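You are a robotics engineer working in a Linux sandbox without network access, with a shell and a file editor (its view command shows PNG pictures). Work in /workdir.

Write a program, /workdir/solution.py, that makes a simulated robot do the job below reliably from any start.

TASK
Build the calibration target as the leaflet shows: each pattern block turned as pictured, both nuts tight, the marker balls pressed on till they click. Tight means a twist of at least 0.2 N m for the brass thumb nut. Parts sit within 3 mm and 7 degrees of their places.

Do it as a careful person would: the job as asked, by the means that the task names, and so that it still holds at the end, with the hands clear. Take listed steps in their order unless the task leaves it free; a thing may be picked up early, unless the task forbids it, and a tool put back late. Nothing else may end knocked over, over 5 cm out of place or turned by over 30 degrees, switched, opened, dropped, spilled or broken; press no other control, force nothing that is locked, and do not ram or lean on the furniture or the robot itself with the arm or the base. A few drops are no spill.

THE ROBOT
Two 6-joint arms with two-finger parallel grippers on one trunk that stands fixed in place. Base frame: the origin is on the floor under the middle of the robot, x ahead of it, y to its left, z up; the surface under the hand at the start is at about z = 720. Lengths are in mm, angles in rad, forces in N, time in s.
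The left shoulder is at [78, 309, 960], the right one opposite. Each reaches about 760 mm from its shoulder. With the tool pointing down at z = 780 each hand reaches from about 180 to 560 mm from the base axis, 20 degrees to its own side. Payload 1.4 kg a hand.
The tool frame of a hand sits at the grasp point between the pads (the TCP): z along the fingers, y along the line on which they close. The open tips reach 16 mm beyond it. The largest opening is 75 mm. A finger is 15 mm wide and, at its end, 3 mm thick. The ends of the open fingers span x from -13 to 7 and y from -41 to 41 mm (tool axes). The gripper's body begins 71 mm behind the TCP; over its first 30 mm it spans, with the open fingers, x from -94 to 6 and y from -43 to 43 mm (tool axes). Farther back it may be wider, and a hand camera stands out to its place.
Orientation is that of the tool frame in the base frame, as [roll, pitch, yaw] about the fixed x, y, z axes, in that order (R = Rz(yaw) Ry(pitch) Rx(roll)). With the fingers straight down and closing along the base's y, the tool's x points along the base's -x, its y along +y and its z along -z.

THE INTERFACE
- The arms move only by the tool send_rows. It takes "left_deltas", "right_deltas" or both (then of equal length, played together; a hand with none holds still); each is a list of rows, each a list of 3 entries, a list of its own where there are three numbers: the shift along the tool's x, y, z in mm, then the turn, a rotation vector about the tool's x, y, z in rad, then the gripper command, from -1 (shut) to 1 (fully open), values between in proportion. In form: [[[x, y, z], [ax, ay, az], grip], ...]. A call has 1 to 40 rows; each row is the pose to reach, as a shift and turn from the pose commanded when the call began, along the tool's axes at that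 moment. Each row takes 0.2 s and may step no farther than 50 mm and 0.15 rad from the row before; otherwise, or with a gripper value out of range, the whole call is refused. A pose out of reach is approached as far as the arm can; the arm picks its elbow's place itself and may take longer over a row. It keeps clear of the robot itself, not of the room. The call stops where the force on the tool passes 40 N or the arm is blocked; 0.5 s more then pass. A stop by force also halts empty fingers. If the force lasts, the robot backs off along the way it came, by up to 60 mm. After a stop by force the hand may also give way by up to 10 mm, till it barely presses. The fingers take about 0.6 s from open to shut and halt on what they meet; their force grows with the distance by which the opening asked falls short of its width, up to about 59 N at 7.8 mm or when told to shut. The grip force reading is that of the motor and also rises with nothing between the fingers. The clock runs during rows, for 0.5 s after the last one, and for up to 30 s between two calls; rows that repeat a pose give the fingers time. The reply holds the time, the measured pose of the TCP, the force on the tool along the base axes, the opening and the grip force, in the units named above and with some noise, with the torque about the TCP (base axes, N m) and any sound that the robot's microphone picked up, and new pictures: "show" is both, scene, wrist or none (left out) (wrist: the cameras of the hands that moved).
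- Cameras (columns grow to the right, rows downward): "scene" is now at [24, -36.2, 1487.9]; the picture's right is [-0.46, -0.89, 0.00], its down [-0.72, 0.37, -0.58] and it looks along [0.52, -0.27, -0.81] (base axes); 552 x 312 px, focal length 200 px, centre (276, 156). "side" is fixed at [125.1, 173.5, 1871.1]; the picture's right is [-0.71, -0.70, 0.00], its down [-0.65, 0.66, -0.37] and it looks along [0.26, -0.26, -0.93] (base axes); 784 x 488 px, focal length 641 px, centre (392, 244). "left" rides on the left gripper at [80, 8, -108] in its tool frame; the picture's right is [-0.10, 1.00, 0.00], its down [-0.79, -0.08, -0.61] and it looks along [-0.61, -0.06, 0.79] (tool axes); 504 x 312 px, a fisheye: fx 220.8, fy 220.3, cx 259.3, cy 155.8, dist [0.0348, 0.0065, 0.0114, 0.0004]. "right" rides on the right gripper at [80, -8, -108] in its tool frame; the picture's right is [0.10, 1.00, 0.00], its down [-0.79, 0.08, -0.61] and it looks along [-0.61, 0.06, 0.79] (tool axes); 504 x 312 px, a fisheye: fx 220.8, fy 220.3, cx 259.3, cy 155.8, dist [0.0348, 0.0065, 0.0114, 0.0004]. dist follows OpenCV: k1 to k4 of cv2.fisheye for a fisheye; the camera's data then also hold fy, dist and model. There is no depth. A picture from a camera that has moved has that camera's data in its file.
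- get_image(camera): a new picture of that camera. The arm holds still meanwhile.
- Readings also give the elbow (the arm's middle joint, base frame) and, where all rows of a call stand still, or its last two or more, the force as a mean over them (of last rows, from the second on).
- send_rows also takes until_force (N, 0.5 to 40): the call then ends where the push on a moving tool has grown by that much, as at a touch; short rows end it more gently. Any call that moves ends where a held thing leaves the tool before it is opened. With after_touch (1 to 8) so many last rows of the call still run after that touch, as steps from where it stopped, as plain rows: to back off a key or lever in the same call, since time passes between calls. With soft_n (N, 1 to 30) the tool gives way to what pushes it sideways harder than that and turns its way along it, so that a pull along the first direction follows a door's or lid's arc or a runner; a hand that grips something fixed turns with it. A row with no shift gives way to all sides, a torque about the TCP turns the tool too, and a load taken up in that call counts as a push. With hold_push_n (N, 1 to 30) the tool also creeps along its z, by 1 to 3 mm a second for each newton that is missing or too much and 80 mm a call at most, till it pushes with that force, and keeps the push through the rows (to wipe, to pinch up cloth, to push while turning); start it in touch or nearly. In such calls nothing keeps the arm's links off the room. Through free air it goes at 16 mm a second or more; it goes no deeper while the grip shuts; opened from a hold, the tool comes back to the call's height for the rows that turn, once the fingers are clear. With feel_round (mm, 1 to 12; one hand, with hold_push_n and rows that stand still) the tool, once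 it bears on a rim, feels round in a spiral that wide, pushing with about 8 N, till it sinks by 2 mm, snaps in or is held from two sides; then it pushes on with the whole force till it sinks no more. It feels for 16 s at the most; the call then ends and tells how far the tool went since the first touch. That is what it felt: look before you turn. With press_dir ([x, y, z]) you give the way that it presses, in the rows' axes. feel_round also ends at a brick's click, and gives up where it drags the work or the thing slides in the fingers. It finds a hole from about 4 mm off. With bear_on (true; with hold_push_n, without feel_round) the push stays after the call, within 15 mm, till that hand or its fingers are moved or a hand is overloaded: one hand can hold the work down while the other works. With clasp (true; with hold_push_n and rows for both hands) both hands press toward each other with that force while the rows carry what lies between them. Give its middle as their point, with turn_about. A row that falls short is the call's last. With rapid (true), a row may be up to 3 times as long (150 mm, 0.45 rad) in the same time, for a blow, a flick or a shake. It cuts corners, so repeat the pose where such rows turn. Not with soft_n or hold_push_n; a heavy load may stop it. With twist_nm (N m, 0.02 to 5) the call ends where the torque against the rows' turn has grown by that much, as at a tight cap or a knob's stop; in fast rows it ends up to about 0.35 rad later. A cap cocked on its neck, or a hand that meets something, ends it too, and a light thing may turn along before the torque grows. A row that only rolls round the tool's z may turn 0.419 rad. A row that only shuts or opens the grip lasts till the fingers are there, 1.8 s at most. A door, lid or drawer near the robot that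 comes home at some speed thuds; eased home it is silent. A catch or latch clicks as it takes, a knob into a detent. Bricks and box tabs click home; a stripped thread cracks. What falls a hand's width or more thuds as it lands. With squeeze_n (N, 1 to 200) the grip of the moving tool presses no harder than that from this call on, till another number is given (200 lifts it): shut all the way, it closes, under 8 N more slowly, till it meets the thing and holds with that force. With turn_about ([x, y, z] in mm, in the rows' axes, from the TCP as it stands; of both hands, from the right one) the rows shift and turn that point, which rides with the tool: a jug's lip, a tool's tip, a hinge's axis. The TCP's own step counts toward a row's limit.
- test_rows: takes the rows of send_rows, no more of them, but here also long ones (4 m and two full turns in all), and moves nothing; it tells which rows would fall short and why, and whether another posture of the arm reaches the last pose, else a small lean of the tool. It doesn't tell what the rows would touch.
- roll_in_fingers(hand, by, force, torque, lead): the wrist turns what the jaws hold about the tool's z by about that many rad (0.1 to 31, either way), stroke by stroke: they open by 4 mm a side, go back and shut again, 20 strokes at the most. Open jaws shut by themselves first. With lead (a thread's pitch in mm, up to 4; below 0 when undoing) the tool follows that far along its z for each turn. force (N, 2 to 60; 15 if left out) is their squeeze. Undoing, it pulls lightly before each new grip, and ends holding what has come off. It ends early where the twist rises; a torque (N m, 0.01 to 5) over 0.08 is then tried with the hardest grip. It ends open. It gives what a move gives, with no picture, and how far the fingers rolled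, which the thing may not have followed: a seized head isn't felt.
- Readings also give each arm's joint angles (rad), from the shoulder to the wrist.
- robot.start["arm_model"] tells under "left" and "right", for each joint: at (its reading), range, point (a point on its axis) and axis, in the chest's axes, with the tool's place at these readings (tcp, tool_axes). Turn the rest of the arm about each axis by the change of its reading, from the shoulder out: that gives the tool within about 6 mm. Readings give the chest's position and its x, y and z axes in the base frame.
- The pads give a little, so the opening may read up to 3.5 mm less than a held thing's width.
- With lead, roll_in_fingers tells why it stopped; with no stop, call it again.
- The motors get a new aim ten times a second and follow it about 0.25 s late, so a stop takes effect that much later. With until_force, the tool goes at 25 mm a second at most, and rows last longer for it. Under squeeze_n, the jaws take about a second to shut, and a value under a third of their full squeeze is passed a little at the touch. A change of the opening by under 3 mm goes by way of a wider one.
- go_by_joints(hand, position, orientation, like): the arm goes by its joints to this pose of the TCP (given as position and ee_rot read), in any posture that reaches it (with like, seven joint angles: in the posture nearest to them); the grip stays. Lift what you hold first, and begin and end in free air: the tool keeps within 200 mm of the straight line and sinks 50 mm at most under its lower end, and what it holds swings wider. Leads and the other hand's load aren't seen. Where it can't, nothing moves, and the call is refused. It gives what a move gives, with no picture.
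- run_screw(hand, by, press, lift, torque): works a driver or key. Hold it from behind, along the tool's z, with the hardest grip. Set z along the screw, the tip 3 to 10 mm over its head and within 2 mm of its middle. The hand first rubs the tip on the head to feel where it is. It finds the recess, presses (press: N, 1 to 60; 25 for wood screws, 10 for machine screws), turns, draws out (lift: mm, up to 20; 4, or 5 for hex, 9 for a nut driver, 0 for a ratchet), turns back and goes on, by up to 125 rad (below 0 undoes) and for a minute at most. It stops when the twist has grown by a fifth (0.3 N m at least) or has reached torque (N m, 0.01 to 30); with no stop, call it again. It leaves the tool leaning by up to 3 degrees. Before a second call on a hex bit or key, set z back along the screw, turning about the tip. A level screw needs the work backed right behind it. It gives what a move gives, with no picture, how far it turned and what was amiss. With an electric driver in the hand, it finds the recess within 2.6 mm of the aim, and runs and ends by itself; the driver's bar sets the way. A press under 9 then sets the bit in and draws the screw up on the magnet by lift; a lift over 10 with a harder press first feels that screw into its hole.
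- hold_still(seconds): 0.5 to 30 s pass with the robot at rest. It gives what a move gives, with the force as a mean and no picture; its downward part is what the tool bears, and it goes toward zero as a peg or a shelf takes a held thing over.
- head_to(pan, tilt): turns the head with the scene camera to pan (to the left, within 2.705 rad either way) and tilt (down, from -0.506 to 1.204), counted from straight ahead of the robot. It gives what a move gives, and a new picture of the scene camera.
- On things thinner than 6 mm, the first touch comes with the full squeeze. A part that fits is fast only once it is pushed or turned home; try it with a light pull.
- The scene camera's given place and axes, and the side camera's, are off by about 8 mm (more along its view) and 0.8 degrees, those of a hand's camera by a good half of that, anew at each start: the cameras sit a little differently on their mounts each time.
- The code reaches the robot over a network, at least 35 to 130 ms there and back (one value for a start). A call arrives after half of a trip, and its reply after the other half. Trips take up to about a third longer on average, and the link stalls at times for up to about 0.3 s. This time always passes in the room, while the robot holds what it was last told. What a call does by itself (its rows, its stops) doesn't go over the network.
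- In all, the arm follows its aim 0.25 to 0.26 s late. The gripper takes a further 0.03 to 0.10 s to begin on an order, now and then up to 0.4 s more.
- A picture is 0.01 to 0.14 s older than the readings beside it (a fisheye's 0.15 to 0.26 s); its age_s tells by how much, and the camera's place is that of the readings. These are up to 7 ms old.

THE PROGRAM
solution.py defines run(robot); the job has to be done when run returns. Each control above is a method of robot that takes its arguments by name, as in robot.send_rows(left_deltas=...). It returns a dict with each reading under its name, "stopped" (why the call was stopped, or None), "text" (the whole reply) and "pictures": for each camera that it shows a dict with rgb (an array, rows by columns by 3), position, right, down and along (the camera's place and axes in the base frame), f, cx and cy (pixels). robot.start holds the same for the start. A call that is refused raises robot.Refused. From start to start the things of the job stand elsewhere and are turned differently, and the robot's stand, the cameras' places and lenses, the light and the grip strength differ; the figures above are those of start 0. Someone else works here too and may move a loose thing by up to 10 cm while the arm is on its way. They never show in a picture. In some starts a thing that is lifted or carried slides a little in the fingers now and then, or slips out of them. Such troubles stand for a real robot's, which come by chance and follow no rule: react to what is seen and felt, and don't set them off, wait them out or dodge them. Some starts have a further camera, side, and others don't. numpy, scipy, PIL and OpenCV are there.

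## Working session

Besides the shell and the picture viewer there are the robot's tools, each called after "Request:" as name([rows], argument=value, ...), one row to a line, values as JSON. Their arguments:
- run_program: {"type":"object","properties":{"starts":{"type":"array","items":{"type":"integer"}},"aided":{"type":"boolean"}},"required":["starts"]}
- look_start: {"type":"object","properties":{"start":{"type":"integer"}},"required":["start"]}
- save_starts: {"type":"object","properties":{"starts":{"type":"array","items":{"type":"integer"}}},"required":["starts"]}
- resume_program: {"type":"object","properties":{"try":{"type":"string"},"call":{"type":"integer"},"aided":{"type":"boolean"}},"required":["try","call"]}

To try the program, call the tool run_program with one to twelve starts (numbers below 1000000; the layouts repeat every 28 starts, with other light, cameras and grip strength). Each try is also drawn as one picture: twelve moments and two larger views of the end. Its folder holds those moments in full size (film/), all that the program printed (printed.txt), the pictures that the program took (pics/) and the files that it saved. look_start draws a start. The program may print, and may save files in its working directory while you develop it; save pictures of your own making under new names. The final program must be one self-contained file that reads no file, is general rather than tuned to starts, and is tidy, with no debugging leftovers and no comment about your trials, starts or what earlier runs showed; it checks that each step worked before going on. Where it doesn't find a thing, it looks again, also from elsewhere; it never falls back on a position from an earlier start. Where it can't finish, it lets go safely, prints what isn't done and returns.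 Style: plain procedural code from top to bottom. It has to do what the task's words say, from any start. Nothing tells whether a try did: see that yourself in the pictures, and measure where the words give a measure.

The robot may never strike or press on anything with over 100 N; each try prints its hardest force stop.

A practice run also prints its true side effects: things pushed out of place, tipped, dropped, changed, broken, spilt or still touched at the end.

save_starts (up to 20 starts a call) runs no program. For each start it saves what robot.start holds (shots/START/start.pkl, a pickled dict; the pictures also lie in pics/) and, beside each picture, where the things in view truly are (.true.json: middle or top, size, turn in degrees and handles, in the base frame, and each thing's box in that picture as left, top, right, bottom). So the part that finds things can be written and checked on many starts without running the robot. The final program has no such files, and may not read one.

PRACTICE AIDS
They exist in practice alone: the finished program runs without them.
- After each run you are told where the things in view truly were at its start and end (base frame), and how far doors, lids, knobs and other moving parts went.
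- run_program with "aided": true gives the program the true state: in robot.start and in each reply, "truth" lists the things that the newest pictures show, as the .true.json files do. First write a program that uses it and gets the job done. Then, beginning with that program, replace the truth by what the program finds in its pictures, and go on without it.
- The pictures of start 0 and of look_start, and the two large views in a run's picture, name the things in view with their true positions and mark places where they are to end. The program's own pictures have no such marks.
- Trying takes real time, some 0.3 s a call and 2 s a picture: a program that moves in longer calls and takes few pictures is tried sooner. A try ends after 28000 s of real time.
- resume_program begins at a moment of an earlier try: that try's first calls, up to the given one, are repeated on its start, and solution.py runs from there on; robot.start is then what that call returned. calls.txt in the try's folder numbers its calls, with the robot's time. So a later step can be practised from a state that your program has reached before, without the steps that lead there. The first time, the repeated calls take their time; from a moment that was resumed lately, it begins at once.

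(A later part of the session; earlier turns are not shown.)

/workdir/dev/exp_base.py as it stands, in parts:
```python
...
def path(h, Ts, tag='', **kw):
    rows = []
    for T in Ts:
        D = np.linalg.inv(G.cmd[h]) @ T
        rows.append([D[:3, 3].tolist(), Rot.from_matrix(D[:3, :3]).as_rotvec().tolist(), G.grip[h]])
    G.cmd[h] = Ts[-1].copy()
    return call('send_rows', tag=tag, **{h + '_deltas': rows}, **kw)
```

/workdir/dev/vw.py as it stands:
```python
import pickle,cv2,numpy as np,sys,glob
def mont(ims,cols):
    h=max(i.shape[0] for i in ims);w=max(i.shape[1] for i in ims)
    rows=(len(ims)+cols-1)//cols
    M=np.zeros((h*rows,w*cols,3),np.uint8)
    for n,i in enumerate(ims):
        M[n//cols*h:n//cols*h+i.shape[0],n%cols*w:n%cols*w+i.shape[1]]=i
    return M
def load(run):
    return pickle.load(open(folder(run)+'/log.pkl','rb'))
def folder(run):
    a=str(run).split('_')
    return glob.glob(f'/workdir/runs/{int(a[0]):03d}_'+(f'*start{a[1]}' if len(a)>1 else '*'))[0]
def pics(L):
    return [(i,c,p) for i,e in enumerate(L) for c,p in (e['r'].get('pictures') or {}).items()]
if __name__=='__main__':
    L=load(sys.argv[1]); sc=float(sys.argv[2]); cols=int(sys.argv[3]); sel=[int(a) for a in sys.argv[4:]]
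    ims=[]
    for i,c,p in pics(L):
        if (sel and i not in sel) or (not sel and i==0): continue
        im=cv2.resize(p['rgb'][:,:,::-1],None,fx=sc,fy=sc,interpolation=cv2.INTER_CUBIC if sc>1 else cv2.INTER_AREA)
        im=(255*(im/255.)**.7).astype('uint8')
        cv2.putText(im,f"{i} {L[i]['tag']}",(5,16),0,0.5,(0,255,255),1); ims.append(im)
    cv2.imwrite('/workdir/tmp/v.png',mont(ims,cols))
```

```bash
cd /workdir && cat dev/m0.py dev/ba.py dev/baf.py dev/plot.py
```

```text
exec(open('/workdir/dev/kin.py').read()); exec(open('/workdir/dev/vis.py').read())
import sys; sys.path.insert(0,'/workdir/dev')
from vw import load,mont,pics
np.set_printoptions(precision=2,suppress=True,linewidth=200)
def reading(r, h):
    return pose(Rot.from_euler('xyz', r[h + '_ee_rot']).as_matrix(), r[h + '_position'])
def prep0(p,hand='right'):
    p=dict(p); im=p['rgb'].astype('f')
    free=np.zeros(im.shape[:2],'f')
    if 'dist' in p:
        cv2.circle(free,(259,156),262,1,-1)
        poly=np.array([[198,108],[205,130],[198,205],[290,225],[295,140],[308,118],[330,150],[395,220],[350,311],[130,311],[85,215],[170,140]])
        if hand=='left': poly[:,0]=512-poly[:,0]
        cv2.fillPoly(free,[poly],0)
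    else: free[:]=1
    free[:3]=free[-3:]=0; free[:,:3]=free[:,-3:]=0
    p['free']=free
    p['image']=cv2.GaussianBlur(im*(PALETTE[0]/np.median(im[free>0],0)).astype('f'),(0,0),0.6)
    return p
def overlay(p,bodies,sc=2,which=None):
    im=cv2.resize(np.clip(p['image'][:,:,::-1]*1.2,0,255).astype('uint8'),None,fx=sc,fy=sc,interpolation=cv2.INTER_CUBIC)
    for n in (range(len(bodies)) if which is None else which):
        e=visible_edges(p,bodies,n)
        for u,v in (project(p,apply(bodies[n][0],e['P']))+.5)*sc-.5:
            cv2.circle(im,(int(round(u)),int(round(v))),0 if sc<3 else 1,(0,0,255),-1)
    return im
def coarse(p,bodies,which,R=45):
    T,sh=bodies[which]; e=visible_edges(p,bodies,which)
    g=cv2.GaussianBlur(np.minimum(p['image'].max(2),110),(0,0),1.5)
    sg=np.sign(PALETTE[e['ahead']].max(1)-PALETTE[e['behind']].max(1))
    Q=apply(T,e['P']); out=[]
    for a in np.arange(-R,R+1,3)/220:
      for b in np.arange(-R,R+1,3)/220:
        for c in [-.04,0,.04]:
            D=twist(np.array([0,0,0,a,b,c])); uv=project(p,apply(D,Q[::3]))
            out.append((np.mean(sg[::3]*(sample(g,uv+2*e['normal'][::3])-sample(g,uv-2*e['normal'][::3]))),a,b,c))
    out.sort(reverse=True)
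    return [twist(np.r_[0,0,0,o[1:]])@T for o in out[:6]]
def plate_shapes(v):
    s=[box('plate',0,0,0,v['th'],170,250)]
    th=v['th']
    for k in range(5):
        y=(2-k)*v['pitch'];x=v['px'];m=(v['po']+v['pi'])/4;w=(v['po']-v['pi'])/2
        s+=[box('black',x+a*m,y,th,th+v['ph'],w,v['po']) for a in (-1,1)]+[box('black',x,y+a*m,th,th+v['ph'],v['pi'],w) for a in (-1,1)]
    for k in range(5): s.append(tube('black',v[f'sx{k}'],v[f'sy{k}'],th,th+v['sh'],v['so'],12.8))
    s.append(tube('black',v['rx'],v['ry'],th,th+v['rh'],v['ro'],v['ri']))
    return s
V0=dict(th=14,pitch=46,px=-58,po=39,pi=33,ph=8,sh=21,so=21,rx=62,ry=-28,rh=6,ro=34,ri=27.3,sx0=44,sy0=104,sx1=66,sy1=60,sx2=46,sy2=16,sx3=42,sy3=-66,sx4=66,sy4=-106)
exec(open('/workdir/dev/m0.py').read())
import pickle,json
PAT=dict(green="111100100",white="010010111",orange="111100111",purple="001111001",yellow="001011111")
L=load(5); truth=L[0]['r']['truth']
V=dict(V0,sx0=43.5,sy0=104,sx1=65,sy1=61,sx2=45,sy2=16,rx=61,ry=-27,sx3=42,sy3=-65,sx4=66,sy4=-105,X=548,Y=-105,po=39,pi=33,ph=8,sh=21,so=21,yaw=0,cell=7.5,bw=10,bl=14,bp=20,bh=6.6,bhx=87,nd=24.5,nz=4,ld=26,lh=18,
  kx=563,ky=196,kyaw=-2,kl=260,kw=115,kox=0,kp=53,kpx=31,kbx=-31,hd=22,hh=17,pd=12,pin=9,bd=20.5,bz=18.5,cd=14,shift=0,bias=0,fs=0,blk=32)
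for n,t in enumerate(truth):
    if 'post' not in t['name'] and 'ball' not in t['name']: V[f'x{n}']=t['centre'][0];V[f'y{n}']=t['centre'][1];V[f'a{n}']=t['yaw']
OFF={}
def scene(v):
    B=[(pose(rz(np.radians(v['yaw'])),[v['X'],v['Y'],720]),plate_shapes(v))]
    for n,t in enumerate(truth):
        if f'x{n}' not in v: continue
        c=t['name'].split()[0]
        T=pose(rz(np.radians(v[f'a{n}']+OFF.get(c,0))),[v[f'x{n}'],v[f'y{n}'],720])
        if c in PAT: s=[box(c,0,0,0,24,v['blk'],v['blk'])]+[box('black',(1-k//3)*v['cell'],(1-k%3)*v['cell'],24,24.2,v['cell']+.01,v['cell']+.01) for k in range(9) if PAT[c][k]=='1']
        if c=='striped': s=[box('white',0,0,0,14,204,22)]+[box('black',k*v['bp'],0,14,14.2,v['bw'],v['bl']) for k in range(-3,4)]+[tube('black',k*v['bhx'],0,14,14.02,v['bh']) for k in (-1,1)]
        if c=='round': s=[tube('lime',0,0,0,v['lh'],v['ld'])]
        if c=='brass': s=[tube('brass',0,0,v['nz'],15,v['nd'])]
        B.append((T,s))
    s=[box('wood',v['kox'],0,0,10,v['kw'],v['kl'])]
    for k,(c,l) in enumerate([('black',112),('blue',87),('blue',87),('red',62),('red',62)]):
        y=(k-2)*v['kp']
        s+=[tube('wood',v['kpx'],y,10,10+v['hh'],v['hd']),tube(c,v['kpx'],y,10+v['hh'],10+l-v['pin'],v['pd']),tube('black',v['kbx'],y,10,24,v['cd']),ball('pearl',v['kbx'],y,10+v['bz'],v['bd'])]
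    B.append((pose(rz(np.radians(v['kyaw'])),[v['kx'],v['ky'],720]),s))
    return B
def moved(e,s0,s1):
    P=e['P'].copy()
    for n in np.unique(e['shape']):
        k,_,c0,h0=s0[n]; _,_,c1,h1=s1[n]
        if np.all(c0==c1) and np.all(h0==h1): continue
        m=e['shape']==n; l=P[m]-c0
        if k=='tube':
            outer=np.abs(np.hypot(l[:,0],l[:,1])-h0[0])<1e-6
            f=np.where(outer,h1[0]/h0[0],h1[1]/max(h0[1],1e-9)); l=l*np.c_[f,f,np.full(len(f),h1[2]/h0[2])]
        else: l=l*h1/h0
        P[m]=c1+l
    return P
views=[]
B=scene(V)
for i,c,p in pics(L):
    if 'dist' not in p or (L[i]['tag']!='view' and i): continue
    if i in (12,13,35,37): continue
    p=prep0(p,c); C=given_pose(p); w=0 if c=='right' else len(B)-1
    best=max((fit_body(p,[(t,B[w][1])],0,np.diag([20,20,20,.1,.1,.1])**2) for t in coarse(p,[(inv(C)@B[w][0],B[w][1])],0,30)),key=lambda f:f['count'])
    print(i,round(best['share'],2),best['count'],end='; ')
    if best['share']>.4 and best['count']>100: views.append([i,p,B[w][0]@inv(best['T']),c])
for n,t in enumerate(truth[:5]):
    c=t['name'].split()[0]; sc=[]
    for o in (0,90,180,270):
        OFF[c]=o; B=scene(V); sc.append(sum(fit_body(p,[(inv(C)@B[n+1][0],B[n+1][1])],0,np.diag([10,10,.1,.001,.001,.02])**2,(12,8,4,2))['count'] for i,p,C,_ in views if _=='right'))
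    OFF[c]=90*int(np.argmax(sc)); print(c,sc)
keys=[k for k in V if k not in('px','kpx')]; Vp=dict(V)
for it,reach in enumerate([14,14,10,10,8,6,5,4,3,2,2,2,2]):
    B=scene(V); Bd=[scene(dict(V,**{k:V[k]+.01})) for k in keys]
    N=len(keys)+6*len(views); H=np.zeros((N,N)); g=np.zeros(N); allo=[]
    PIXEL_SHIFT=V['shift']
    for m,(i,p,C,_) in enumerate(views):
        p['f']=220.8*(1+V['fs']/100);p['fy']=220.3*(1+V['fs']/100)
        bodies=[(inv(C)@T,s) for T,s in B]
        for n in range(len(B)):
            e=visible_edges(p,bodies,n)
            if len(e['P'])<5: continue
            Pw=apply(B[n][0],e['P']); uv,Jc=edge_jacobian(p,inv(C),dict(e,P=Pw))
            off,tr=find_edges(p,uv,e,reach)
            tr=tr*~(((e['ahead']<2)&(e['behind']==4))|((e['behind']<2)&(e['ahead']==4)))
            sg=(e['behind']==2)*1.-(e['ahead']==2)
            off=off-V['bias']*sg
            J=np.zeros((len(uv),N)); J[:,len(keys)+6*m:len(keys)+6*m+6]=Jc
            for a,k in enumerate(keys):
                if k=='shift': J[:,a]=-e['normal'].sum(1)
                elif k=='bias': J[:,a]=sg
                elif k=='fs': J[:,a]=np.sum((uv-[p['cx'],p['cy']])*e['normal'],1)/100
                else:
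                    P1=apply(Bd[a][n][0],moved(e,B[n][1],Bd[a][n][1]))
                    if np.abs(P1-Pw).max()>1e-9: J[:,a]=np.sum((P1-Pw)*Jc[:,:3],1)/.01
            w=tr/(1+(off/(reach/3))**2)**2/.3**2
            H+=J.T@(J*w[:,None]); g+=J.T@(w*off); allo.append(off[tr>.5])
    for a,k in enumerate(keys):
        s=.3 if k[0] in 'xya' and k[1:].isdigit() else 10
        H[a,a]+=1/s**2; g[a]+=(Vp[k]-V[k])/s**2
    H+=1e-6*np.eye(N)
    d=np.linalg.solve(H,g); sd=np.sqrt(np.diag(np.linalg.inv(H)))
    for a,k in enumerate(keys): V[k]+=d[a]
    for m,vw in enumerate(views): vw[2]=inv(twist(d[len(keys)+6*m:][:6]))@vw[2]
    print(it,np.median(np.abs(np.concatenate(allo))),len(np.concatenate(allo)))
print(' '.join(f'{k}={V[k]:.2f}({sd[a]:.2f})' for a,k in enumerate(keys))); print(OFF)
for i,p,C,c in views:
    print(i,c,(C[:3,3]-p['position']),np.degrees(Rot.from_matrix(C[:3,:3]@given_pose(p)[:3,:3].T).as_rotvec()))
pickle.dump((V,OFF,[(i,C,c) for i,p,C,c in views]),open('tmp/ba.pkl','wb'))

B=scene(V)
cv2.imwrite('tmp/v.png',mont([overlay(p,[(inv(C)@T,s) for T,s in B],1.6) for i,p,C,c in views if i in (1,19,20,33)],2))
exec(open('/workdir/dev/m0.py').read())
import pickle
L=load(8)
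views=[]; mounts={}; Ms={'left':[],'right':[]}
for i in list(range(28))+[28,37,51,65,1009,56009]:
    s=pickle.load(open(f'shots/{i}/start.pkl','rb'))
    for h in SIDE:
        views.append(((i,h),s['pictures'][h],75.)); Ms[h].append(untwist(inv(reading(s,h))@given_pose(s['pictures'][h])))
NOM={h:twist(np.mean(Ms[h],0)) for h in SIDE}
for h in SIDE: print(h,np.mean(Ms[h],0).round(4).tolist(),np.std(Ms[h],0).round(4).tolist())
for i,c,p in pics(L):
    if L[i]['tag']=='grip': views.append(((0,c),p,L[i]['r'][c+'_finger_gap']))
views=[(k,prep0(p,k[1]),g) for k,p,g in views]
mk=sorted(set(k for k,_,_ in views)); X={k:np.zeros(6) for k in mk}
# outline: far-inner base, far-inner tip, near-inner tip, near-outer tip, kink, kink, base, far outer base
v=np.array([[-60,0,-45],[-11,0,14],[4,0,14],[4,2,14],[3,6,-10],[2,20,-52],[2,22,-68],[-70,22,-68]],float)
v0=v.copy()
segs=[(0,1,30),(1,2,5),(2,3,2),(3,4,12),(4,5,30),(5,6,8),(6,7,20)]
W=np.zeros((0,8))
for a,b,n in segs:
    w=np.zeros((n,8)); f=(np.arange(n)+.5)/n; w[:,a]=1-f; w[:,b]=f; W=np.r_[W,w]
Tn=np.concatenate([np.tile(np.eye(8)[b]-np.eye(8)[a],(n,1)) for a,b,n in segs])
for it,reach in enumerate([20,20,14,14,10,8,6,4,3,2,2,2]):
    N=24+6*len(mk); H=np.zeros((N,N)); g=np.zeros(N); res=[]
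    for k,p,gap in views:
        T=inv(NOM[k[1]]@twist(X[k])); m=mk.index(k)
        for s in (-1,1):
            S=np.array([1,s,1]); P=(W@v+[0,gap/2,0])*S
            uv=project(p,apply(T,P)); al=project(p,apply(T,P+.001*(Tn@v)*S))-uv
            n=al[:,::-1]*[1,-1]*s/np.linalg.norm(al,axis=1,keepdims=True)
            e=dict(P=P,normal=n,behind=np.full(len(P),2),ahead=np.zeros(len(P),int))
            uv,Jb=edge_jacobian(p,T,e); _,Jc=edge_jacobian(p,np.eye(4),dict(e,P=apply(T,P)))
            off,tr=find_edges(p,uv,e,reach)
            if gap<25: tr[:35]=0
            if gap<55: tr[-22:]=0
            if s==SIDE[k[1]]: tr[:4]=0
            J=np.zeros((len(P),N)); J[:,24+6*m:30+6*m]=-Jc
            J[:,:24]=(W[:,:,None]*(Jb[:,:3]*S)[:,None,:]).reshape(-1,24)
            w=tr/(1+(off/(reach/3))**2)**2/(.15*reach)**2
            H+=J.T@(J*w[:,None]); g+=J.T@(w*off); res.append(off[tr>.5])
    pr=np.r_[np.full(24,1/10**2),np.tile([1/2.5**2]*3+[1/.005**2]*3,len(mk))]
    pr[[1,4,7]]=1/.3**2
    d=np.linalg.solve(H+np.diag(pr),g-pr*np.r_[(v-v0).ravel(),np.concatenate([X[k] for k in mk])])
    v+=d[:24].reshape(8,3)
    for m,k in enumerate(mk): X[k]+=d[24+6*m:30+6*m]
print(np.median(np.abs(np.concatenate(res))))
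print(np.c_[v,np.sqrt(np.diag(np.linalg.inv(H+np.diag(pr))))[:24].reshape(8,3)])
A=np.array([X[k] for k in mk])*[1,1,1,57.3,57.3,57.3]; print(A.mean(0),A.std(0),np.abs(A).max(0),X[(0,'left')],X[(0,'right')])
pickle.dump({h:NOM[h]@twist(X[(0,h)]) for h in SIDE},open('tmp/mount0.pkl','wb'))
import cv2,numpy as np
def plot(series,w=420,h=320,title=''):
    im=np.full((h,w,3),255,'uint8'); X=np.concatenate([s[0] for s in series]);Y=np.concatenate([s[1] for s in series])
    x0,x1,y0,y1=X.min(),X.max()+1e-9,Y.min(),Y.max()+1e-9
    f=lambda x,y:(int(35+(x-x0)/(x1-x0)*(w-45)),int(h-20-(y-y0)/(y1-y0)*(h-40)))
    for a,b,ax in((x0,x1,0),(y0,y1,1)):
        st=10**np.floor(np.log10((b-a)/2)); st*=2 if (b-a)/st>10 else 1
        for t in np.arange(np.ceil(a/st)*st,b,st):
            p,q=(f(t,y0),f(t,y1)) if ax==0 else (f(x0,t),f(x1,t))
            cv2.line(im,p,q,(225,225,225)); cv2.putText(im,f'{round(t,6):g}',(p[0]-8,h-6) if ax==0 else (2,p[1]+3),0,.33,(0,0,0))
    for s,c in zip(series,[(200,0,0),(0,0,220),(0,150,0),(0,140,220),(150,0,150),(0,0,0)]*3):
        P=[f(x,y) for x,y in zip(*s[:2])]
        if len(s)<3: cv2.polylines(im,[np.array(P)],False,c,1,cv2.LINE_AA)
        for p in P: cv2.circle(im,p,1,c,-1)
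    cv2.putText(im,title,(40,12),0,.4,(0,0,0)); return im
```

View /workdir/start0/pics/000_side.png

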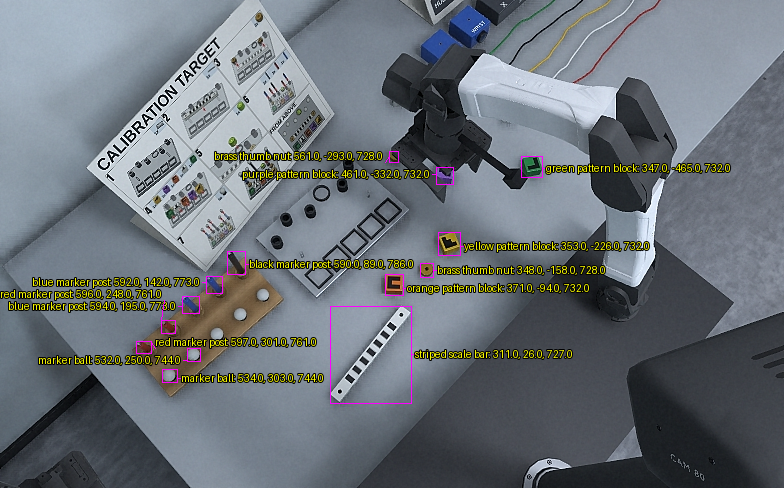

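View /workdir/start0/pics/000_right.png

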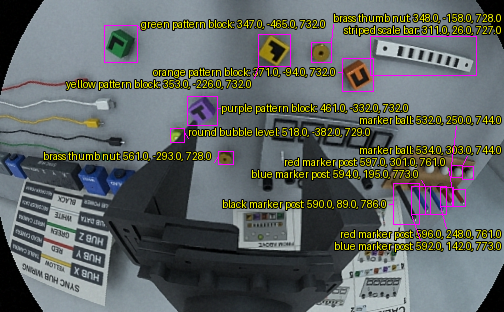

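View /workdir/start0/pics/000_scene.png

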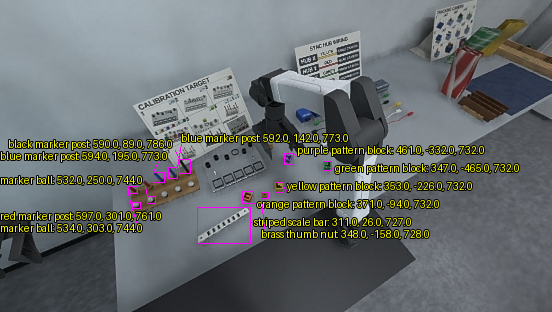

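```bash
mkdir -p /workdir/src && cd /workdir && cat > src/a_geo.py <<'EOF'
"""Builds the calibration target with two soft arms, guided by the cameras on their hands.

Lengths are in mm and angles in rad. A pose is a 4 x 4 matrix in the base frame; a thing's
frame lies in the middle of its underside.
"""
from itertools import product
from types import SimpleNamespace as Record

import cv2
import numpy as np
from scipy.spatial import ConvexHull
from scipy.spatial.transform import Rotation

TABLE = 720.0
SIDE = {"left": 1.0, "right": -1.0}
X, Y, Z = np.eye(3)
job = Record()


# ---------------------------------------------------------------- poses

def rx(a):
    c, s = np.cos(a), np.sin(a)
    return np.array([[1, 0, 0], [0, c, -s], [0, s, c]])


def ry(a):
    c, s = np.cos(a), np.sin(a)
    return np.array([[c, 0, s], [0, 1, 0], [-s, 0, c]])


def rz(a):
    c, s = np.cos(a), np.sin(a)
    return np.array([[c, -s, 0], [s, c, 0], [0, 0, 1]])


def pose(R, p=(0, 0, 0)):
    T = np.eye(4)
    T[:3, :3] = R
    T[:3, 3] = p
    return T


def shift(p):
    return pose(np.eye(3), p)


def on_table(x, y, yaw):
    return pose(rz(yaw), [x, y, TABLE])


def inv(T):
    return pose(T[:3, :3].T, -T[:3, :3].T @ T[:3, 3])


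def apply(T, P):
    return np.asarray(P, float) @ T[:3, :3].T + T[:3, 3]


def twist(v):
    return pose(cv2.Rodrigues(np.array(v[3:], float))[0], v[:3])


def untwist(T):
    return np.r_[T[:3, 3], Rotation.from_matrix(T[:3, :3]).as_rotvec()]


def yaw_of(T):
    return np.arctan2(T[1, 0] - T[0, 1], T[0, 0] + T[1, 1])


def lean_of(T):
    return np.arccos(np.clip(T[2, 2], -1, 1))


def wrap(a):
    return (a + np.pi) % (2 * np.pi) - np.pi


def norm(v):
    return np.linalg.norm(v, axis=-1)


def slopes(f, x, step=1e-4):
    """Jacobian of f at x."""
    base = f(x)
    return np.array([(f(x + step * e) - base) / step for e in np.eye(len(x))]).T


# ---------------------------------------------------------------- the arms' geometry

UPPER_ARM, FOREARM, WRIST = 264.0, np.hypot(245.0, 60.0), 74.0
FOREARM_BEND = np.arctan2(60.0, 245.0)
WRIST_TO_TOOL = np.array([44.0, 0, 166.3])
JOINT_LOW = np.array([-2.55, -1.536, 0.24, -1.536, -1.536, -2.059])
JOINT_HIGH = np.array([2.55, 2.059, 3.054, 1.536, 1.536, 2.059])
DOWN = np.diag([-1.0, 1.0, -1.0])


def shoulder(hand):
    return np.array([60.0, 300 * SIDE[hand], 960.0])


def joints_of(reply, hand):
    """Joint readings as turns about the z, y, y, y, x and z axes."""
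    q, s = reply[hand + "_joint angles"], SIDE[hand]
    return np.array([-s * q[0], q[1], q[3], q[4], s * (q[5] - np.pi / 2), s * q[6]])


def forward(hand, q):
    pitch, fore = q[1] + q[2] + q[3], q[1] + q[2] - FOREARM_BEND
    out = 20 + UPPER_ARM * np.sin(q[1]) + FOREARM * np.sin(fore) + WRIST * np.sin(pitch)
    up = UPPER_ARM * np.cos(q[1]) + FOREARM * np.cos(fore) + WRIST * np.cos(pitch)
    R = rz(q[0]) @ ry(pitch - np.pi) @ rx(q[4]) @ rz(q[5]) @ DOWN
    return pose(R, shoulder(hand) + rz(q[0]) @ [out, 0, up] + R @ WRIST_TO_TOOL)


def backward(hand, T):
    """Joint angles for a tool pose; out of reach, the elbow comes out straight."""
    R = T[:3, :3]
    w = T[:3, 3] - R @ WRIST_TO_TOOL - shoulder(hand)
    swing = np.arctan2(w[1], w[0])
    M = rz(-swing) @ R @ DOWN
    lean = np.arctan2(M[0, 2], M[2, 2])
    out, up = np.hypot(w[0], w[1]) - 20 + WRIST * np.sin(lean), w[2] + WRIST * np.cos(lean)
    bend = np.arccos(np.clip((out ** 2 + up ** 2 - UPPER_ARM ** 2 - FOREARM ** 2) / (2 * UPPER_ARM * FOREARM), -1, 1))
    upper = np.arctan2(out, up) - np.arctan2(FOREARM * np.sin(bend), UPPER_ARM + FOREARM * np.cos(bend))
    elbow = bend + FOREARM_BEND
    return np.array([swing, upper, elbow, lean + np.pi - upper - elbow,
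                     -np.arcsin(np.clip(M[1, 2], -1, 1)), np.arctan2(M[1, 0], M[1, 1])])


def room_to_move(q):
    """How far (rad) a posture is from the joints' ends and from a straight elbow."""
    return min((q - JOINT_LOW).min(), (JOINT_HIGH - q).min(), (q[2] - FOREARM_BEND) / 4)


def tool_pose(p, heading, tilt):
    """The tool at p, its fingers tilted from straight down toward the heading."""
    return pose(rz(heading) @ ry(-tilt) @ DOWN, p)


def bearing(hand, p):
    return np.arctan2(p[1] - shoulder(hand)[1], p[0] - shoulder(hand)[0])


EOF
cat > src/b_shapes.py <<'EOF'
# ---------------------------------------------------------------- shapes

COLOURS = {
    "table": (125, 128, 130), "plate": (125, 128, 130), "black": (28, 28, 30), "steel": (190, 190, 195),
    "white": (190, 192, 192), "green": (25, 110, 60), "orange": (185, 90, 30), "purple": (115, 70, 165),
    "yellow": (175, 145, 25), "brass": (140, 105, 30), "lime": (125, 165, 35), "wood": (150, 110, 65),
    "red": (140, 30, 30), "blue": (30, 65, 145), "pearl": (175, 177, 177),
}
NAMES = list(COLOURS)
PALETTE = np.array(list(COLOURS.values()), float)


def shape(kind, colour, centre, size, **more):
    half = np.array(size, float) / 2
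    return Record(kind=kind, colour=NAMES.index(colour), centre=np.array(centre, float), half=half,
                  radius=norm(half), **more)


def solid(colour, corners):
    """The convex body with these corners."""
    corners = np.array(corners, float)
    centre = (corners.min(0) + corners.max(0)) / 2
    corners -= centre
    planes = np.unique(ConvexHull(corners).equations.round(7), axis=0)
    touch = (np.abs(corners @ planes[:, :3].T + planes[:, 3]) < 1e-3).astype(int)
    lines = corners[np.argwhere(np.triu(touch @ touch.T >= 2, 1))]
    if np.ptp(corners[:, 2]) < 1:
        lines = lines[lines[:, :, 2].min(1) > 0]
    return shape("solid", colour, centre, np.ptp(corners, axis=0), planes=planes, lines=lines)


def box(colour, x, y, low, high, length, width):
    return solid(colour, list(product((x - length / 2, x + length / 2), (y - width / 2, y + width / 2), (low, high))))


def tube(colour, x, y, low, high, outer, inner=0.0):
    return shape("tube", colour, (x, y, (low + high) / 2), (outer, outer, high - low), bore=inner / 2)


def sphere(colour, x, y, z, diameter):
    return shape("sphere", colour, (x, y, z), [diameter] * 3)


def hit(part, eye, d):
    """Distance along each ray to a shape; inf for a miss."""
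    o, h = eye - part.centre, part.half
    if part.kind == "sphere":
        b = d @ o
        q = b * b - o @ o + h[0] ** 2
        return np.where((q > 0) & (b < 0), -b - np.sqrt(np.abs(q)), np.inf)
    if part.kind == "solid":
        rate = d @ part.planes[:, :3].T + 1e-12
        t = -(part.planes[:, :3] @ o + part.planes[:, 3]) / rate
        near, far = np.where(rate < 0, t, -np.inf).max(1), np.where(rate > 0, t, np.inf).min(1)
        return np.where((near < far) & (near > 0), near, np.inf)
    flat, rise = d[:, 0] ** 2 + d[:, 1] ** 2 + 1e-12, d[:, 2] + 1e-12
    middle = -(d[:, :2] @ o[:2]) / flat
    q = middle ** 2 - (o[:2] @ o[:2] - h[0] ** 2) / flat
    near = np.maximum(middle - np.sqrt(np.abs(q)), -o[2] / rise - h[2] / np.abs(rise))
    far = np.minimum(middle + np.sqrt(np.abs(q)), -o[2] / rise + h[2] / np.abs(rise))
    bore = np.sqrt(np.maximum(q - (h[0] ** 2 - part.bore ** 2) / flat, 0))
    near = np.where(np.abs(near - middle) < bore, middle + bore, near)
    return np.where((q > 0) & (near < far) & (near > 0), near, np.inf)


def cast(camera, bodies, d):
    """Distance, colour and body that each of a camera's rays meets first. Bodies are pairs of pose and shapes."""
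    depth, colour, owner = np.full(len(d), np.inf), np.zeros(len(d), int), np.full(len(d), -1)
    for n, (T, shapes) in enumerate(bodies):
        local = inv(T) @ camera
        eye, ways = local[:3, 3], d @ local[:3, :3].T
        for part in shapes:
            to = part.centre - eye
            clear = to @ to - part.radius ** 2
            near = np.flatnonzero(ways @ to > np.sqrt(clear)) if clear > 0 else np.arange(len(d))
            if len(near):
                t = hit(part, eye, ways[near])
                first = t < depth[near]
                depth[near[first]], colour[near[first]], owner[near[first]] = t[first], part.colour, n
    return depth, colour, owner


def distance_to(bodies, P):
    """Distance of each point from the nearest shape, below zero inside it."""
    nearest = np.full(len(P), np.inf)
    for T, shapes in bodies:
        local = apply(inv(T), P)
        for part in shapes:
            o = local - part.centre
            if part.kind == "sphere":
                gap = norm(o) - part.half[0]
            elif part.kind == "solid":
                gap = (o @ part.planes[:, :3].T + part.planes[:, 3]).max(1)
            else:
                gap = np.maximum(np.hypot(o[:, 0], o[:, 1]) - part.half[0], np.abs(o[:, 2]) - part.half[2])
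            nearest = np.minimum(nearest, gap)
    return nearest


def shape_edges(part, eye, focal):
    """Points about two pixels apart along a shape's edges and outlines, with their tangents."""
    o, h = eye - part.centre, part.half
    step = 2.0 * norm(o) / focal
    lines, circles = [], []
    if part.kind == "solid":
        lines = part.lines
    elif part.kind == "tube":
        circles = [(Z * z, X, Y, r) for z in (-h[2], h[2]) for r in (h[0], part.bore) if r > 0]
        spread = np.arccos(min(1.0, h[0] / max(np.hypot(o[0], o[1]), 1e-6)))
        rims = [rz(np.arctan2(o[1], o[0]) + s * spread) @ X * h[0] for s in (-1, 1)]
        lines = [(p - Z * h[2], p + Z * h[2]) for p in rims]
    else:
        u = np.cross(o, [0.01, 0.02, 1.0])
        v = np.cross(o, u)
        share = h[0] ** 2 / (o @ o)
        circles = [(o * share, u / norm(u), v / norm(v), h[0] * np.sqrt(max(1 - share, 0)))]
    points, tangents = [], []
    for a, b in lines:
        length = np.sqrt((b - a) @ (b - a))
        n = int(length / step)
        points.append((a + b) / 2 + (np.arange(n) - (n - 1) / 2)[:, None] * (b - a) * (step / length))
        tangents.append(np.ones((n, 1)) * (b - a) / length)
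    for middle, u, v, r in circles:
        n = max(8, int(2 * np.pi * r / step))
        a = np.arange(n)[:, None] * (2 * np.pi / n)
        points.append(middle + r * (np.cos(a) * u + np.sin(a) * v))
        tangents.append(np.cos(a) * v - np.sin(a) * u)
    return part.centre + np.concatenate(points), np.concatenate(tangents)


EOF
cat > src/c_kit.py <<'EOF'
# ---------------------------------------------------------------- the kit, as the leaflet shows it

DECK = 14.0
PATTERNS = {"green": "111100100", "white": "010010111", "orange": "111100111",
            "purple": "001111001", "yellow": "001011111"}
POCKETS = [(-58.0, 92.0 - 46 * k) for k in range(5)]
SOCKETS = [("blue", 44.0, 104.0), ("red", 66.0, 60.0), ("black", 46.0, 16.0),
           ("red", 42.0, -66.0), ("blue", 66.0, -106.0)]
RING = (62.0, -28.0)
STUDS = [(-8.0, 88.0), (-8.0, -88.0)]
STUD_TOP = 44.0
SHAFT = {"black": 105.0, "blue": 80.0, "red": 55.0}
PIN = 7.0
RACK_ORDER = ["black", "blue", "blue", "red", "red"]
RACK_PITCH, RACK_ROW, RACK_TOP = 53.0, 32.0, 10.0


def plate_shapes():
    shapes = [box("plate", 0, 0, 0, DECK, 170, 250), tube("black", *RING, DECK, DECK + 6, 34, 27.3)]
    for (x, y), s in product(POCKETS, (-18, 18)):
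        shapes += [box("black", x + s, y, DECK, DECK + 8, 3, 39), box("black", x, y + s, DECK, DECK + 8, 33, 3)]
    shapes += [tube("black", x, y, DECK, DECK + 21, 21, 12.8) for _, x, y in SOCKETS]
    return shapes + [tube("plate", x, y, DECK, STUD_TOP, 6) for x, y in STUDS]


def rack_shapes():
    holders = [tube("wood", RACK_ROW, k * RACK_PITCH, RACK_TOP, RACK_TOP + 17, 23) for k in range(-2, 3)]
    return [box("wood", 0, 0, 0, RACK_TOP, 114, 260)] + holders


def part_shapes(kind, colour):
    if kind == "bar":
        stripes = [box("black", 0, 20 * k, 14, 14.2, 16, 10) for k in range(-3, 4)]
        holes = [tube("black", 0, y, 14, 14.02, 7.4) for _, y in STUDS]
        return [box(colour, 0, 0, 0, 14, 22, 204)] + stripes + holes
    if kind == "block":
        cells = [box("black", (1 - k // 3) * 7.8, (1 - k % 3) * 7.8, 24, 24.2, 7.81, 7.81)
                 for k in range(9) if PATTERNS[colour][k] == "1"]
        return [box(colour, 0, 0, 0, 24, 31.4, 31.4)] + cells
    if kind == "nut":
        return [tube(colour, 0, 0, 4.7, 15, 24.5, 6), tube(colour, 0, 0, 0, 4.7, 14, 6)]
    if kind == "level":
        return [tube(colour, 0, 0, 0, 18, 25)]
    if kind == "post":
        return [tube(colour, 0, 0, 0, SHAFT[colour], 12), tube("plate", 0, 0, SHAFT[colour], SHAFT[colour] + PIN, 4.5)]
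    return [sphere(colour, 0, 0, 18, 22), tube("black", 0, 0, 0, 10.5, 16)]


def finger_shapes(side):
    """One finger, in the tool's axes from the middle of its pad."""
    tip = [(-7.2, 0, 14.7), (-7.2, 2.6, 14.7), (4.7, 0, 17.5), (6, 0, 16.7), (6, 2.6, 16.7)]
    knuckle = [(6, 0, -10.6), (6, 7.5, -10.6), (-28.7, 0.8, -10.6), (-28.7, 7.5, -10.6)]
    root = [(6, 25.9, -55.5), (6, 2.5, -68), (6, 26, -68), (-77, 2.5, -68), (-77, 26, -68)]
    return [solid("black", np.array(corners) * [1, side, 1]) for corners in (tip + knuckle, knuckle + root)]


FINGERS = {side: finger_shapes(side) for side in (-1, 1)}


def finger_bodies(T, gap):
    return [(T @ shift(Y * side * gap / 2), shapes) for side, shapes in FINGERS.items()]


EOF
cat > src/d_vis.py <<'EOF'
# ---------------------------------------------------------------- fitting shapes to pictures

def project(view, P):
    """Pixels of points that are given in the camera's frame."""
    x, y, z = P[..., 0], P[..., 1], P[..., 2]
    if view.dist is None:
        s = 1 / np.maximum(z, 1e-3)
    else:
        r = np.maximum(np.hypot(x, y), 1e-9)
        a = np.minimum(np.arctan2(r, z), 1.5)
        k, b = view.dist, a * a
        s = a * (1 + b * (k[0] + b * (k[1] + b * (k[2] + b * k[3])))) / r
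    return view.centre + view.focal * np.stack([x * s, y * s], -1)


def rays(view, uv):
    """Unit rays through pixels, in the camera's frame."""
    flat = (np.asarray(uv, float) - view.centre) / view.focal
    r = np.maximum(norm(flat), 1e-9)
    if view.dist is None:
        a = np.arctan(r)
    else:
        g = np.linspace(0, 1.5, 600)
        a = np.interp(r, g * np.polyval(np.r_[view.dist[::-1], 1], g * g), g)
    return np.concatenate([flat * (np.sin(a) / r)[..., None], np.cos(a)[..., None]], -1)


def sample(image, uv):
    flat = uv.reshape(-1, 2).astype(np.float32)
    n = len(flat)
    flat = np.concatenate([flat, np.zeros((-n % 512 + 512, 2), np.float32)]).reshape(-1, 512, 2)
    out = cv2.remap(image, flat, None, cv2.INTER_LINEAR, borderMode=cv2.BORDER_REPLICATE)
    return out.reshape((-1,) + image.shape[2:])[:n].reshape(uv.shape[:-1] + image.shape[2:])


def make_view(picture):
    """A picture with its colours balanced on the grey table, and the mask of its usable pixels."""
    axes = Rotation.from_matrix(np.array([picture["right"], picture["down"], picture["along"]]).T)
    view = Record(pose=pose(axes.as_matrix(), picture["position"]), dist=picture.get("dist"),
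                  centre=np.array([picture["cx"], picture["cy"]]) - 0.5,
                  focal=np.array([picture["f"], picture.get("fy", picture["f"])]))
    rgb = np.asarray(picture["rgb"], np.float32)
    rows, columns = np.indices(rgb.shape[:2])
    free = (rows > 2) & (rows < rgb.shape[0] - 3) & (columns > 2) & (columns < rgb.shape[1] - 3)
    if view.dist is not None:
        across, down = (columns - view.centre[0]) / view.focal[0], (rows - view.centre[1]) / view.focal[1]
        free &= (np.hypot(across, down) < 1.18) & ((down < 0.21) | (np.abs(across) > 0.78))
    view.free = free.astype(np.float32)
    pixels = rgb[free][::7]
    view.image = cv2.GaussianBlur(rgb * (PALETTE[0] / np.median(pixels, 0)).astype(np.float32), (0, 0), 0.6)
    return view


def visible_edges(view, T, shapes, others):
    """The edge points of a body that show in a view: places, image normals and the colours on both sides."""
    local = inv(view.pose) @ T
    eye = inv(local)[:3, 3]
    P, tangent = (np.concatenate(a) for a in zip(*[shape_edges(part, eye, view.focal[0]) for part in shapes]))
    uv = project(view, apply(local, P))
    keep = sample(view.free, uv) > 0.99
    P, tangent, uv = P[keep], tangent[keep], uv[keep]
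    along = project(view, apply(local, P + 0.05 * tangent)) - uv
    normal = along[:, ::-1] * [1, -1] / np.maximum(norm(along), 1e-9)[:, None]
    probes = rays(view, (uv + np.array([-1.6, -0.15, 0.15, 1.6])[:, None, None] * normal).reshape(-1, 2))
    depth, colour, _ = (a.reshape(4, -1) for a in cast(view.pose, [(T, shapes)] + others, probes))
    keep = (colour[0] == colour[1]) & (colour[2] == colour[3]) & (colour[1] != colour[2]) \
        & (colour[1:3].max(0, initial=0) > 1) & (depth[1:3].min(0, initial=np.inf) > norm(P - eye) - 3)
    return Record(P=P[keep], normal=normal[keep], behind=colour[1, keep], ahead=colour[2, keep])


def find_edges(view, uv, edges, reach):
    """Offset along each normal to the best matching colour step, and how far that step can be trusted."""
    t = np.arange(-reach - 1.0, reach + 1.01, 0.5)
    profile = sample(view.image, uv[:, None] + t[:, None] * edges.normal[:, None])
    change = PALETTE[edges.ahead] - PALETTE[edges.behind]
    axis = change - 0.75 * change.mean(1, keepdims=True)
    level = np.einsum("ntc,nc->nt", profile, axis / np.sum(axis * change, 1, keepdims=True))
    slope = level[:, 4:] - level[:, :-4] + level[:, 3:-1] - level[:, 1:-3]
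    t = t[2:-2]
    peak = (slope[:, 1:-1] >= slope[:, :-2]) & (slope[:, 1:-1] > slope[:, 2:])
    score = np.where(peak, slope[:, 1:-1], 0) * (1 - 0.5 * (t[1:-1] / reach) ** 2)
    k, n = score.argmax(1) + 1, np.arange(len(uv))
    a, b, c = slope[n, k - 1], slope[n, k], slope[n, k + 1]
    offset = t[k] + 0.25 * np.clip((a - c) / np.minimum(a - 2 * b + c, -1e-9), -1, 1)
    return offset, np.where(score.max(1) > 0, np.clip((b - 0.15) / 0.35, 0, 1), 0)


def measure_edges(view, T, shapes, others, reach):
    """For each edge point: its motion in the picture per twist of the body, its offset there and the trust in that."""
    edges = visible_edges(view, T, shapes, others)
    if not len(edges.P):
        return np.zeros((0, 6)), np.zeros(0), np.zeros(0)
    local = inv(view.pose) @ T
    Q = apply(local, edges.P)
    uv = project(view, Q)
    g = np.stack([np.sum((project(view, Q + 0.01 * local[:3, k]) - uv) * edges.normal, 1) for k in range(3)], 1) / 0.01
    return (np.c_[g, np.cross(edges.P, g)],) + find_edges(view, uv, edges, reach)


def fit_body(views, prior, shapes, others, spread, reaches=(8, 5, 3, 2, 2), start=None):
    """Fits a body's pose to the edges in the views; spread is the prior pose's covariance, in the body's frame."""
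    T, stiff = prior if start is None else start, np.linalg.inv(spread)
    for reach in reaches:
        J, offset, trust = (np.concatenate(a) for a in zip(*[measure_edges(v, T, shapes, others, reach) for v in views]))
        if len(J) < 6:
            return Record(pose=T, info=np.zeros((6, 6)), share=0.0, count=0)
        back, step = untwist(inv(T) @ prior), np.zeros(6)
        for scale in (reach, reach / 2, reach / 3, reach / 4):
            weight = trust / (1 + ((offset - J @ step) / scale) ** 2) ** 2 / (0.3 * reach) ** 2
            info = J.T @ (J * weight[:, None])
            step = np.linalg.solve(info + stiff, J.T @ (weight * offset) + stiff @ back)
        T = T @ twist(step)
    good = (trust > 0.3) & (np.abs(offset - J @ step) < 0.8)
    return Record(pose=T, info=info, share=good.mean(), count=int(good.sum()))


def likely_starts(view, T, shapes, others, span, count):
    """Poses, up to span pixels from T in the picture, at which the body's edges match best."""
    edges = visible_edges(view, T, shapes, others)
    if len(edges.P) < 6:
        return [T]
    some = slice(None, None, len(edges.P) // 300 + 1)
    change = (PALETTE[edges.ahead] - PALETTE[edges.behind])[some]
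    axis = change - 0.75 * change.mean(1, keepdims=True)
    axis /= np.sum(axis * change, 1, keepdims=True)
    soft = cv2.GaussianBlur(view.image, (0, 0), 1.3)
    Q, normal = apply(inv(view.pose) @ T, edges.P[some]), edges.normal[some]
    across = np.cross(Y, Q.mean(0))
    down = np.cross(Q.mean(0), across)
    steps = np.arange(-(span // 3), span // 3 + 1) * 3 / view.focal[0]
    turns = Rotation.from_rotvec([a * across / norm(across) + b * down / norm(down)
                                  for a, b in product(steps, steps)]).as_matrix()
    uv = project(view, Q @ turns.transpose(0, 2, 1))
    rise = np.sum((sample(soft, uv + 2 * normal) - sample(soft, uv - 2 * normal)) * axis, -1)
    score = np.clip(rise, -0.5, 0.5).mean(1).reshape(len(steps), -1).astype(np.float32)
    peaks = np.flatnonzero(score >= cv2.dilate(score, np.ones((3, 3))))
    best = peaks[np.argsort(-score.ravel()[peaks])[:count]]
    return [view.pose @ pose(turns[k]) @ inv(view.pose) @ T for k in best]


EOF
python3 - <<'EOF'
import sys; sys.path.insert(0,'dev')
from vw import *
L=load('9_0')
print(L[0]['r']['text'][:1500]); print(L[5]['r']['text']); print(L[5]['r']['right_joint angles'],L[5]['r']['right_position'],L[5]['r']['right_ee_rot'])
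import pickle
for s in [0,1,2,3,28,37,51,65,1009,56009]:
    r=pickle.load(open(f'shots/{s}/start.pkl','rb'))
    print(s,[(c,p['rgb'].shape,p['f'],p['cx'],p['cy'],'dist' in p) for c,p in r['pictures'].items()])
EOF
```

```text
clock: 0.0
left_position: [360.1, 478.4, 941.8]
left_ee_rot: [3.126, 0.002, -3.136]
left_wrist_force: [-0.2, -0.4, 0.3]
left_torque: [0.02, -0.01, 0.02]
left_finger_gap: 74.9
left_grasp_force: 0.1
left_joint angles: [-0.473, 0.445, 0.0, 1.431, 1.257, 1.585, -0.468]
left_elbow: [179.0, 361.0, 1198.1]
right_position: [372.9, -244.0, 939.8]
right_ee_rot: [3.135, 0.002, 3.14]
right_wrist_force: [0.2, -0.4, -0.1]
right_torque: [0.02, 0.0, -0.03]
right_finger_gap: 74.9
right_grasp_force: 0.1
right_joint angles: [0.152, 0.349, 0.0, 1.574, 1.216, 1.564, 0.154]
right_elbow: [169.1, -282.9, 1208.1]
chest position: [0.1, -0.1, 959.9]
chest axes: [[1.0, 0.0, 0.0], [0.0, 1.0, 0.0], [0.0, 0.0, 1.0]]
head pan, tilt: [-0.478, 0.949]
clock: 9.3
left_position: [360.1, 478.4, 941.8]
left_ee_rot: [3.126, 0.002, -3.136]
left_wrist_force: [0.2, 0.2, -0.1]
left_mean force: [-0.02, 0.16, 0.12]
left_torque: [-0.01, -0.01, 0.02]
left_finger_gap: 74.9
left_grasp_force: 0.0
left_joint angles: [-0.473, 0.445, 0.0, 1.431, 1.257, 1.585, -0.468]
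left_elbow: [179.0, 361.0, 1198.1]
right_position: [509.3, -109.1, 793.9]
right_ee_rot: [3.14, 0.211, -2.8]
right_wrist_force: [0.4, 0.3, -0.3]
right_mean force: [1.08, 0.47, 0.63]
right_torque: [-0.01, 0.03, 0.02]
right_finger_gap: 74.9
right_grasp_force: 0.0
right_joint angles: [0.4, 0.976, 0.0, 1.117, 0.84, 1.581, 0.058]
right_elbow: [279.9, -207.0, 1108.0]
right joints allow a turn about the tool's z of: [1.92, -2.094]
chest position: [0.1, -0.1, 959.9]
chest axes: [[1.0, 0.0, 0.0], [0.0, 1.0, 0.0], [0.0, 0.0, 1.0]]
head pan, tilt: [-0.478, 0.949]
[0.4, 0.976, 0.0, 1.117, 0.84, 1.581, 0.058] [509.3, -109.1, 793.9] [3.14, 0.211, -2.8]
0 [('scene', (312, 552, 3), 200.1, 276.0, 156.0, False), ('right', (312, 504, 3), 220.8, 259.3, 155.8, True), ('left', (312, 504, 3), 220.8, 259.3, 155.8, True), ('side', (488, 784, 3), 641.2, 392.0, 244.0, False)]
1 [('scene', (312, 552, 3), 189.7, 276.0, 156.0, False), ('right', (312, 504, 3), 220.8, 259.3, 155.8, True), ('left', (312, 504, 3), 220.8, 259.3, 155.8, True), ('side', (488, 784, 3), 641.0, 392.0, 244.0, False)]
2 [('scene', (312, 552, 3), 247.0, 276.0, 156.0, False), ('right', (312, 504, 3), 220.8, 259.3, 155.8, True), ('left', (312, 504, 3), 220.8, 259.3, 155.8, True), ('side', (488, 784, 3), 585.8, 392.0, 244.0, False)]
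3 [('scene', (312, 552, 3), 194.7, 276.0, 156.0, False), ('right', (312, 504, 3), 220.8, 259.3, 155.8, True), ('left', (312, 504, 3), 220.8, 259.3, 155.8, True), ('side', (488, 784, 3), 670.4, 392.0, 244.0, False)]
28 [('scene', (312, 552, 3), 245.9, 276.0, 156.0, False), ('right', (312, 504, 3), 220.8, 259.3, 155.8, True), ('left', (312, 504, 3), 220.8, 259.3, 155.8, True), ('side', (488, 784, 3), 670.4, 392.0, 244.0, False)]
37 [('scene', (312, 552, 3), 212.7, 276.0, 156.0, False), ('right', (312, 504, 3), 220.8, 259.3, 155.8, True), ('left', (312, 504, 3), 220.8, 259.3, 155.8, True), ('side', (488, 784, 3), 542.2, 392.0, 244.0, False)]
51 [('scene', (312, 552, 3), 224.8, 276.0, 156.0, False), ('right', (312, 504, 3), 220.8, 259.3, 155.8, True), ('left', (312, 504, 3), 220.8, 259.3, 155.8, True), ('side', (488, 784, 3), 476.1, 392.0, 244.0, False)]
65 [('scene', (312, 552, 3), 191.9, 276.0, 156.0, False), ('right', (312, 504, 3), 220.8, 259.3, 155.8, True), ('left', (312, 504, 3), 220.8, 259.3, 155.8, True), ('side', (488, 784, 3), 600.9, 392.0, 244.0, False)]
1009 [('scene', (312, 552, 3), 218.8, 276.0, 156.0, False), ('right', (312, 504, 3), 220.8, 259.3, 155.8, True), ('left', (312, 504, 3), 220.8, 259.3, 155.8, True), ('side', (488, 784, 3), 670.4, 392.0, 244.0, False)]
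56009 [('scene', (312, 552, 3), 210.8, 276.0, 156.0, False), ('right', (312, 504, 3), 220.8, 259.3, 155.8, True), ('left', (312, 504, 3), 220.8, 259.3, 155.8, True), ('side', (488, 784, 3), 536.2, 392.0, 244.0, False)]
```

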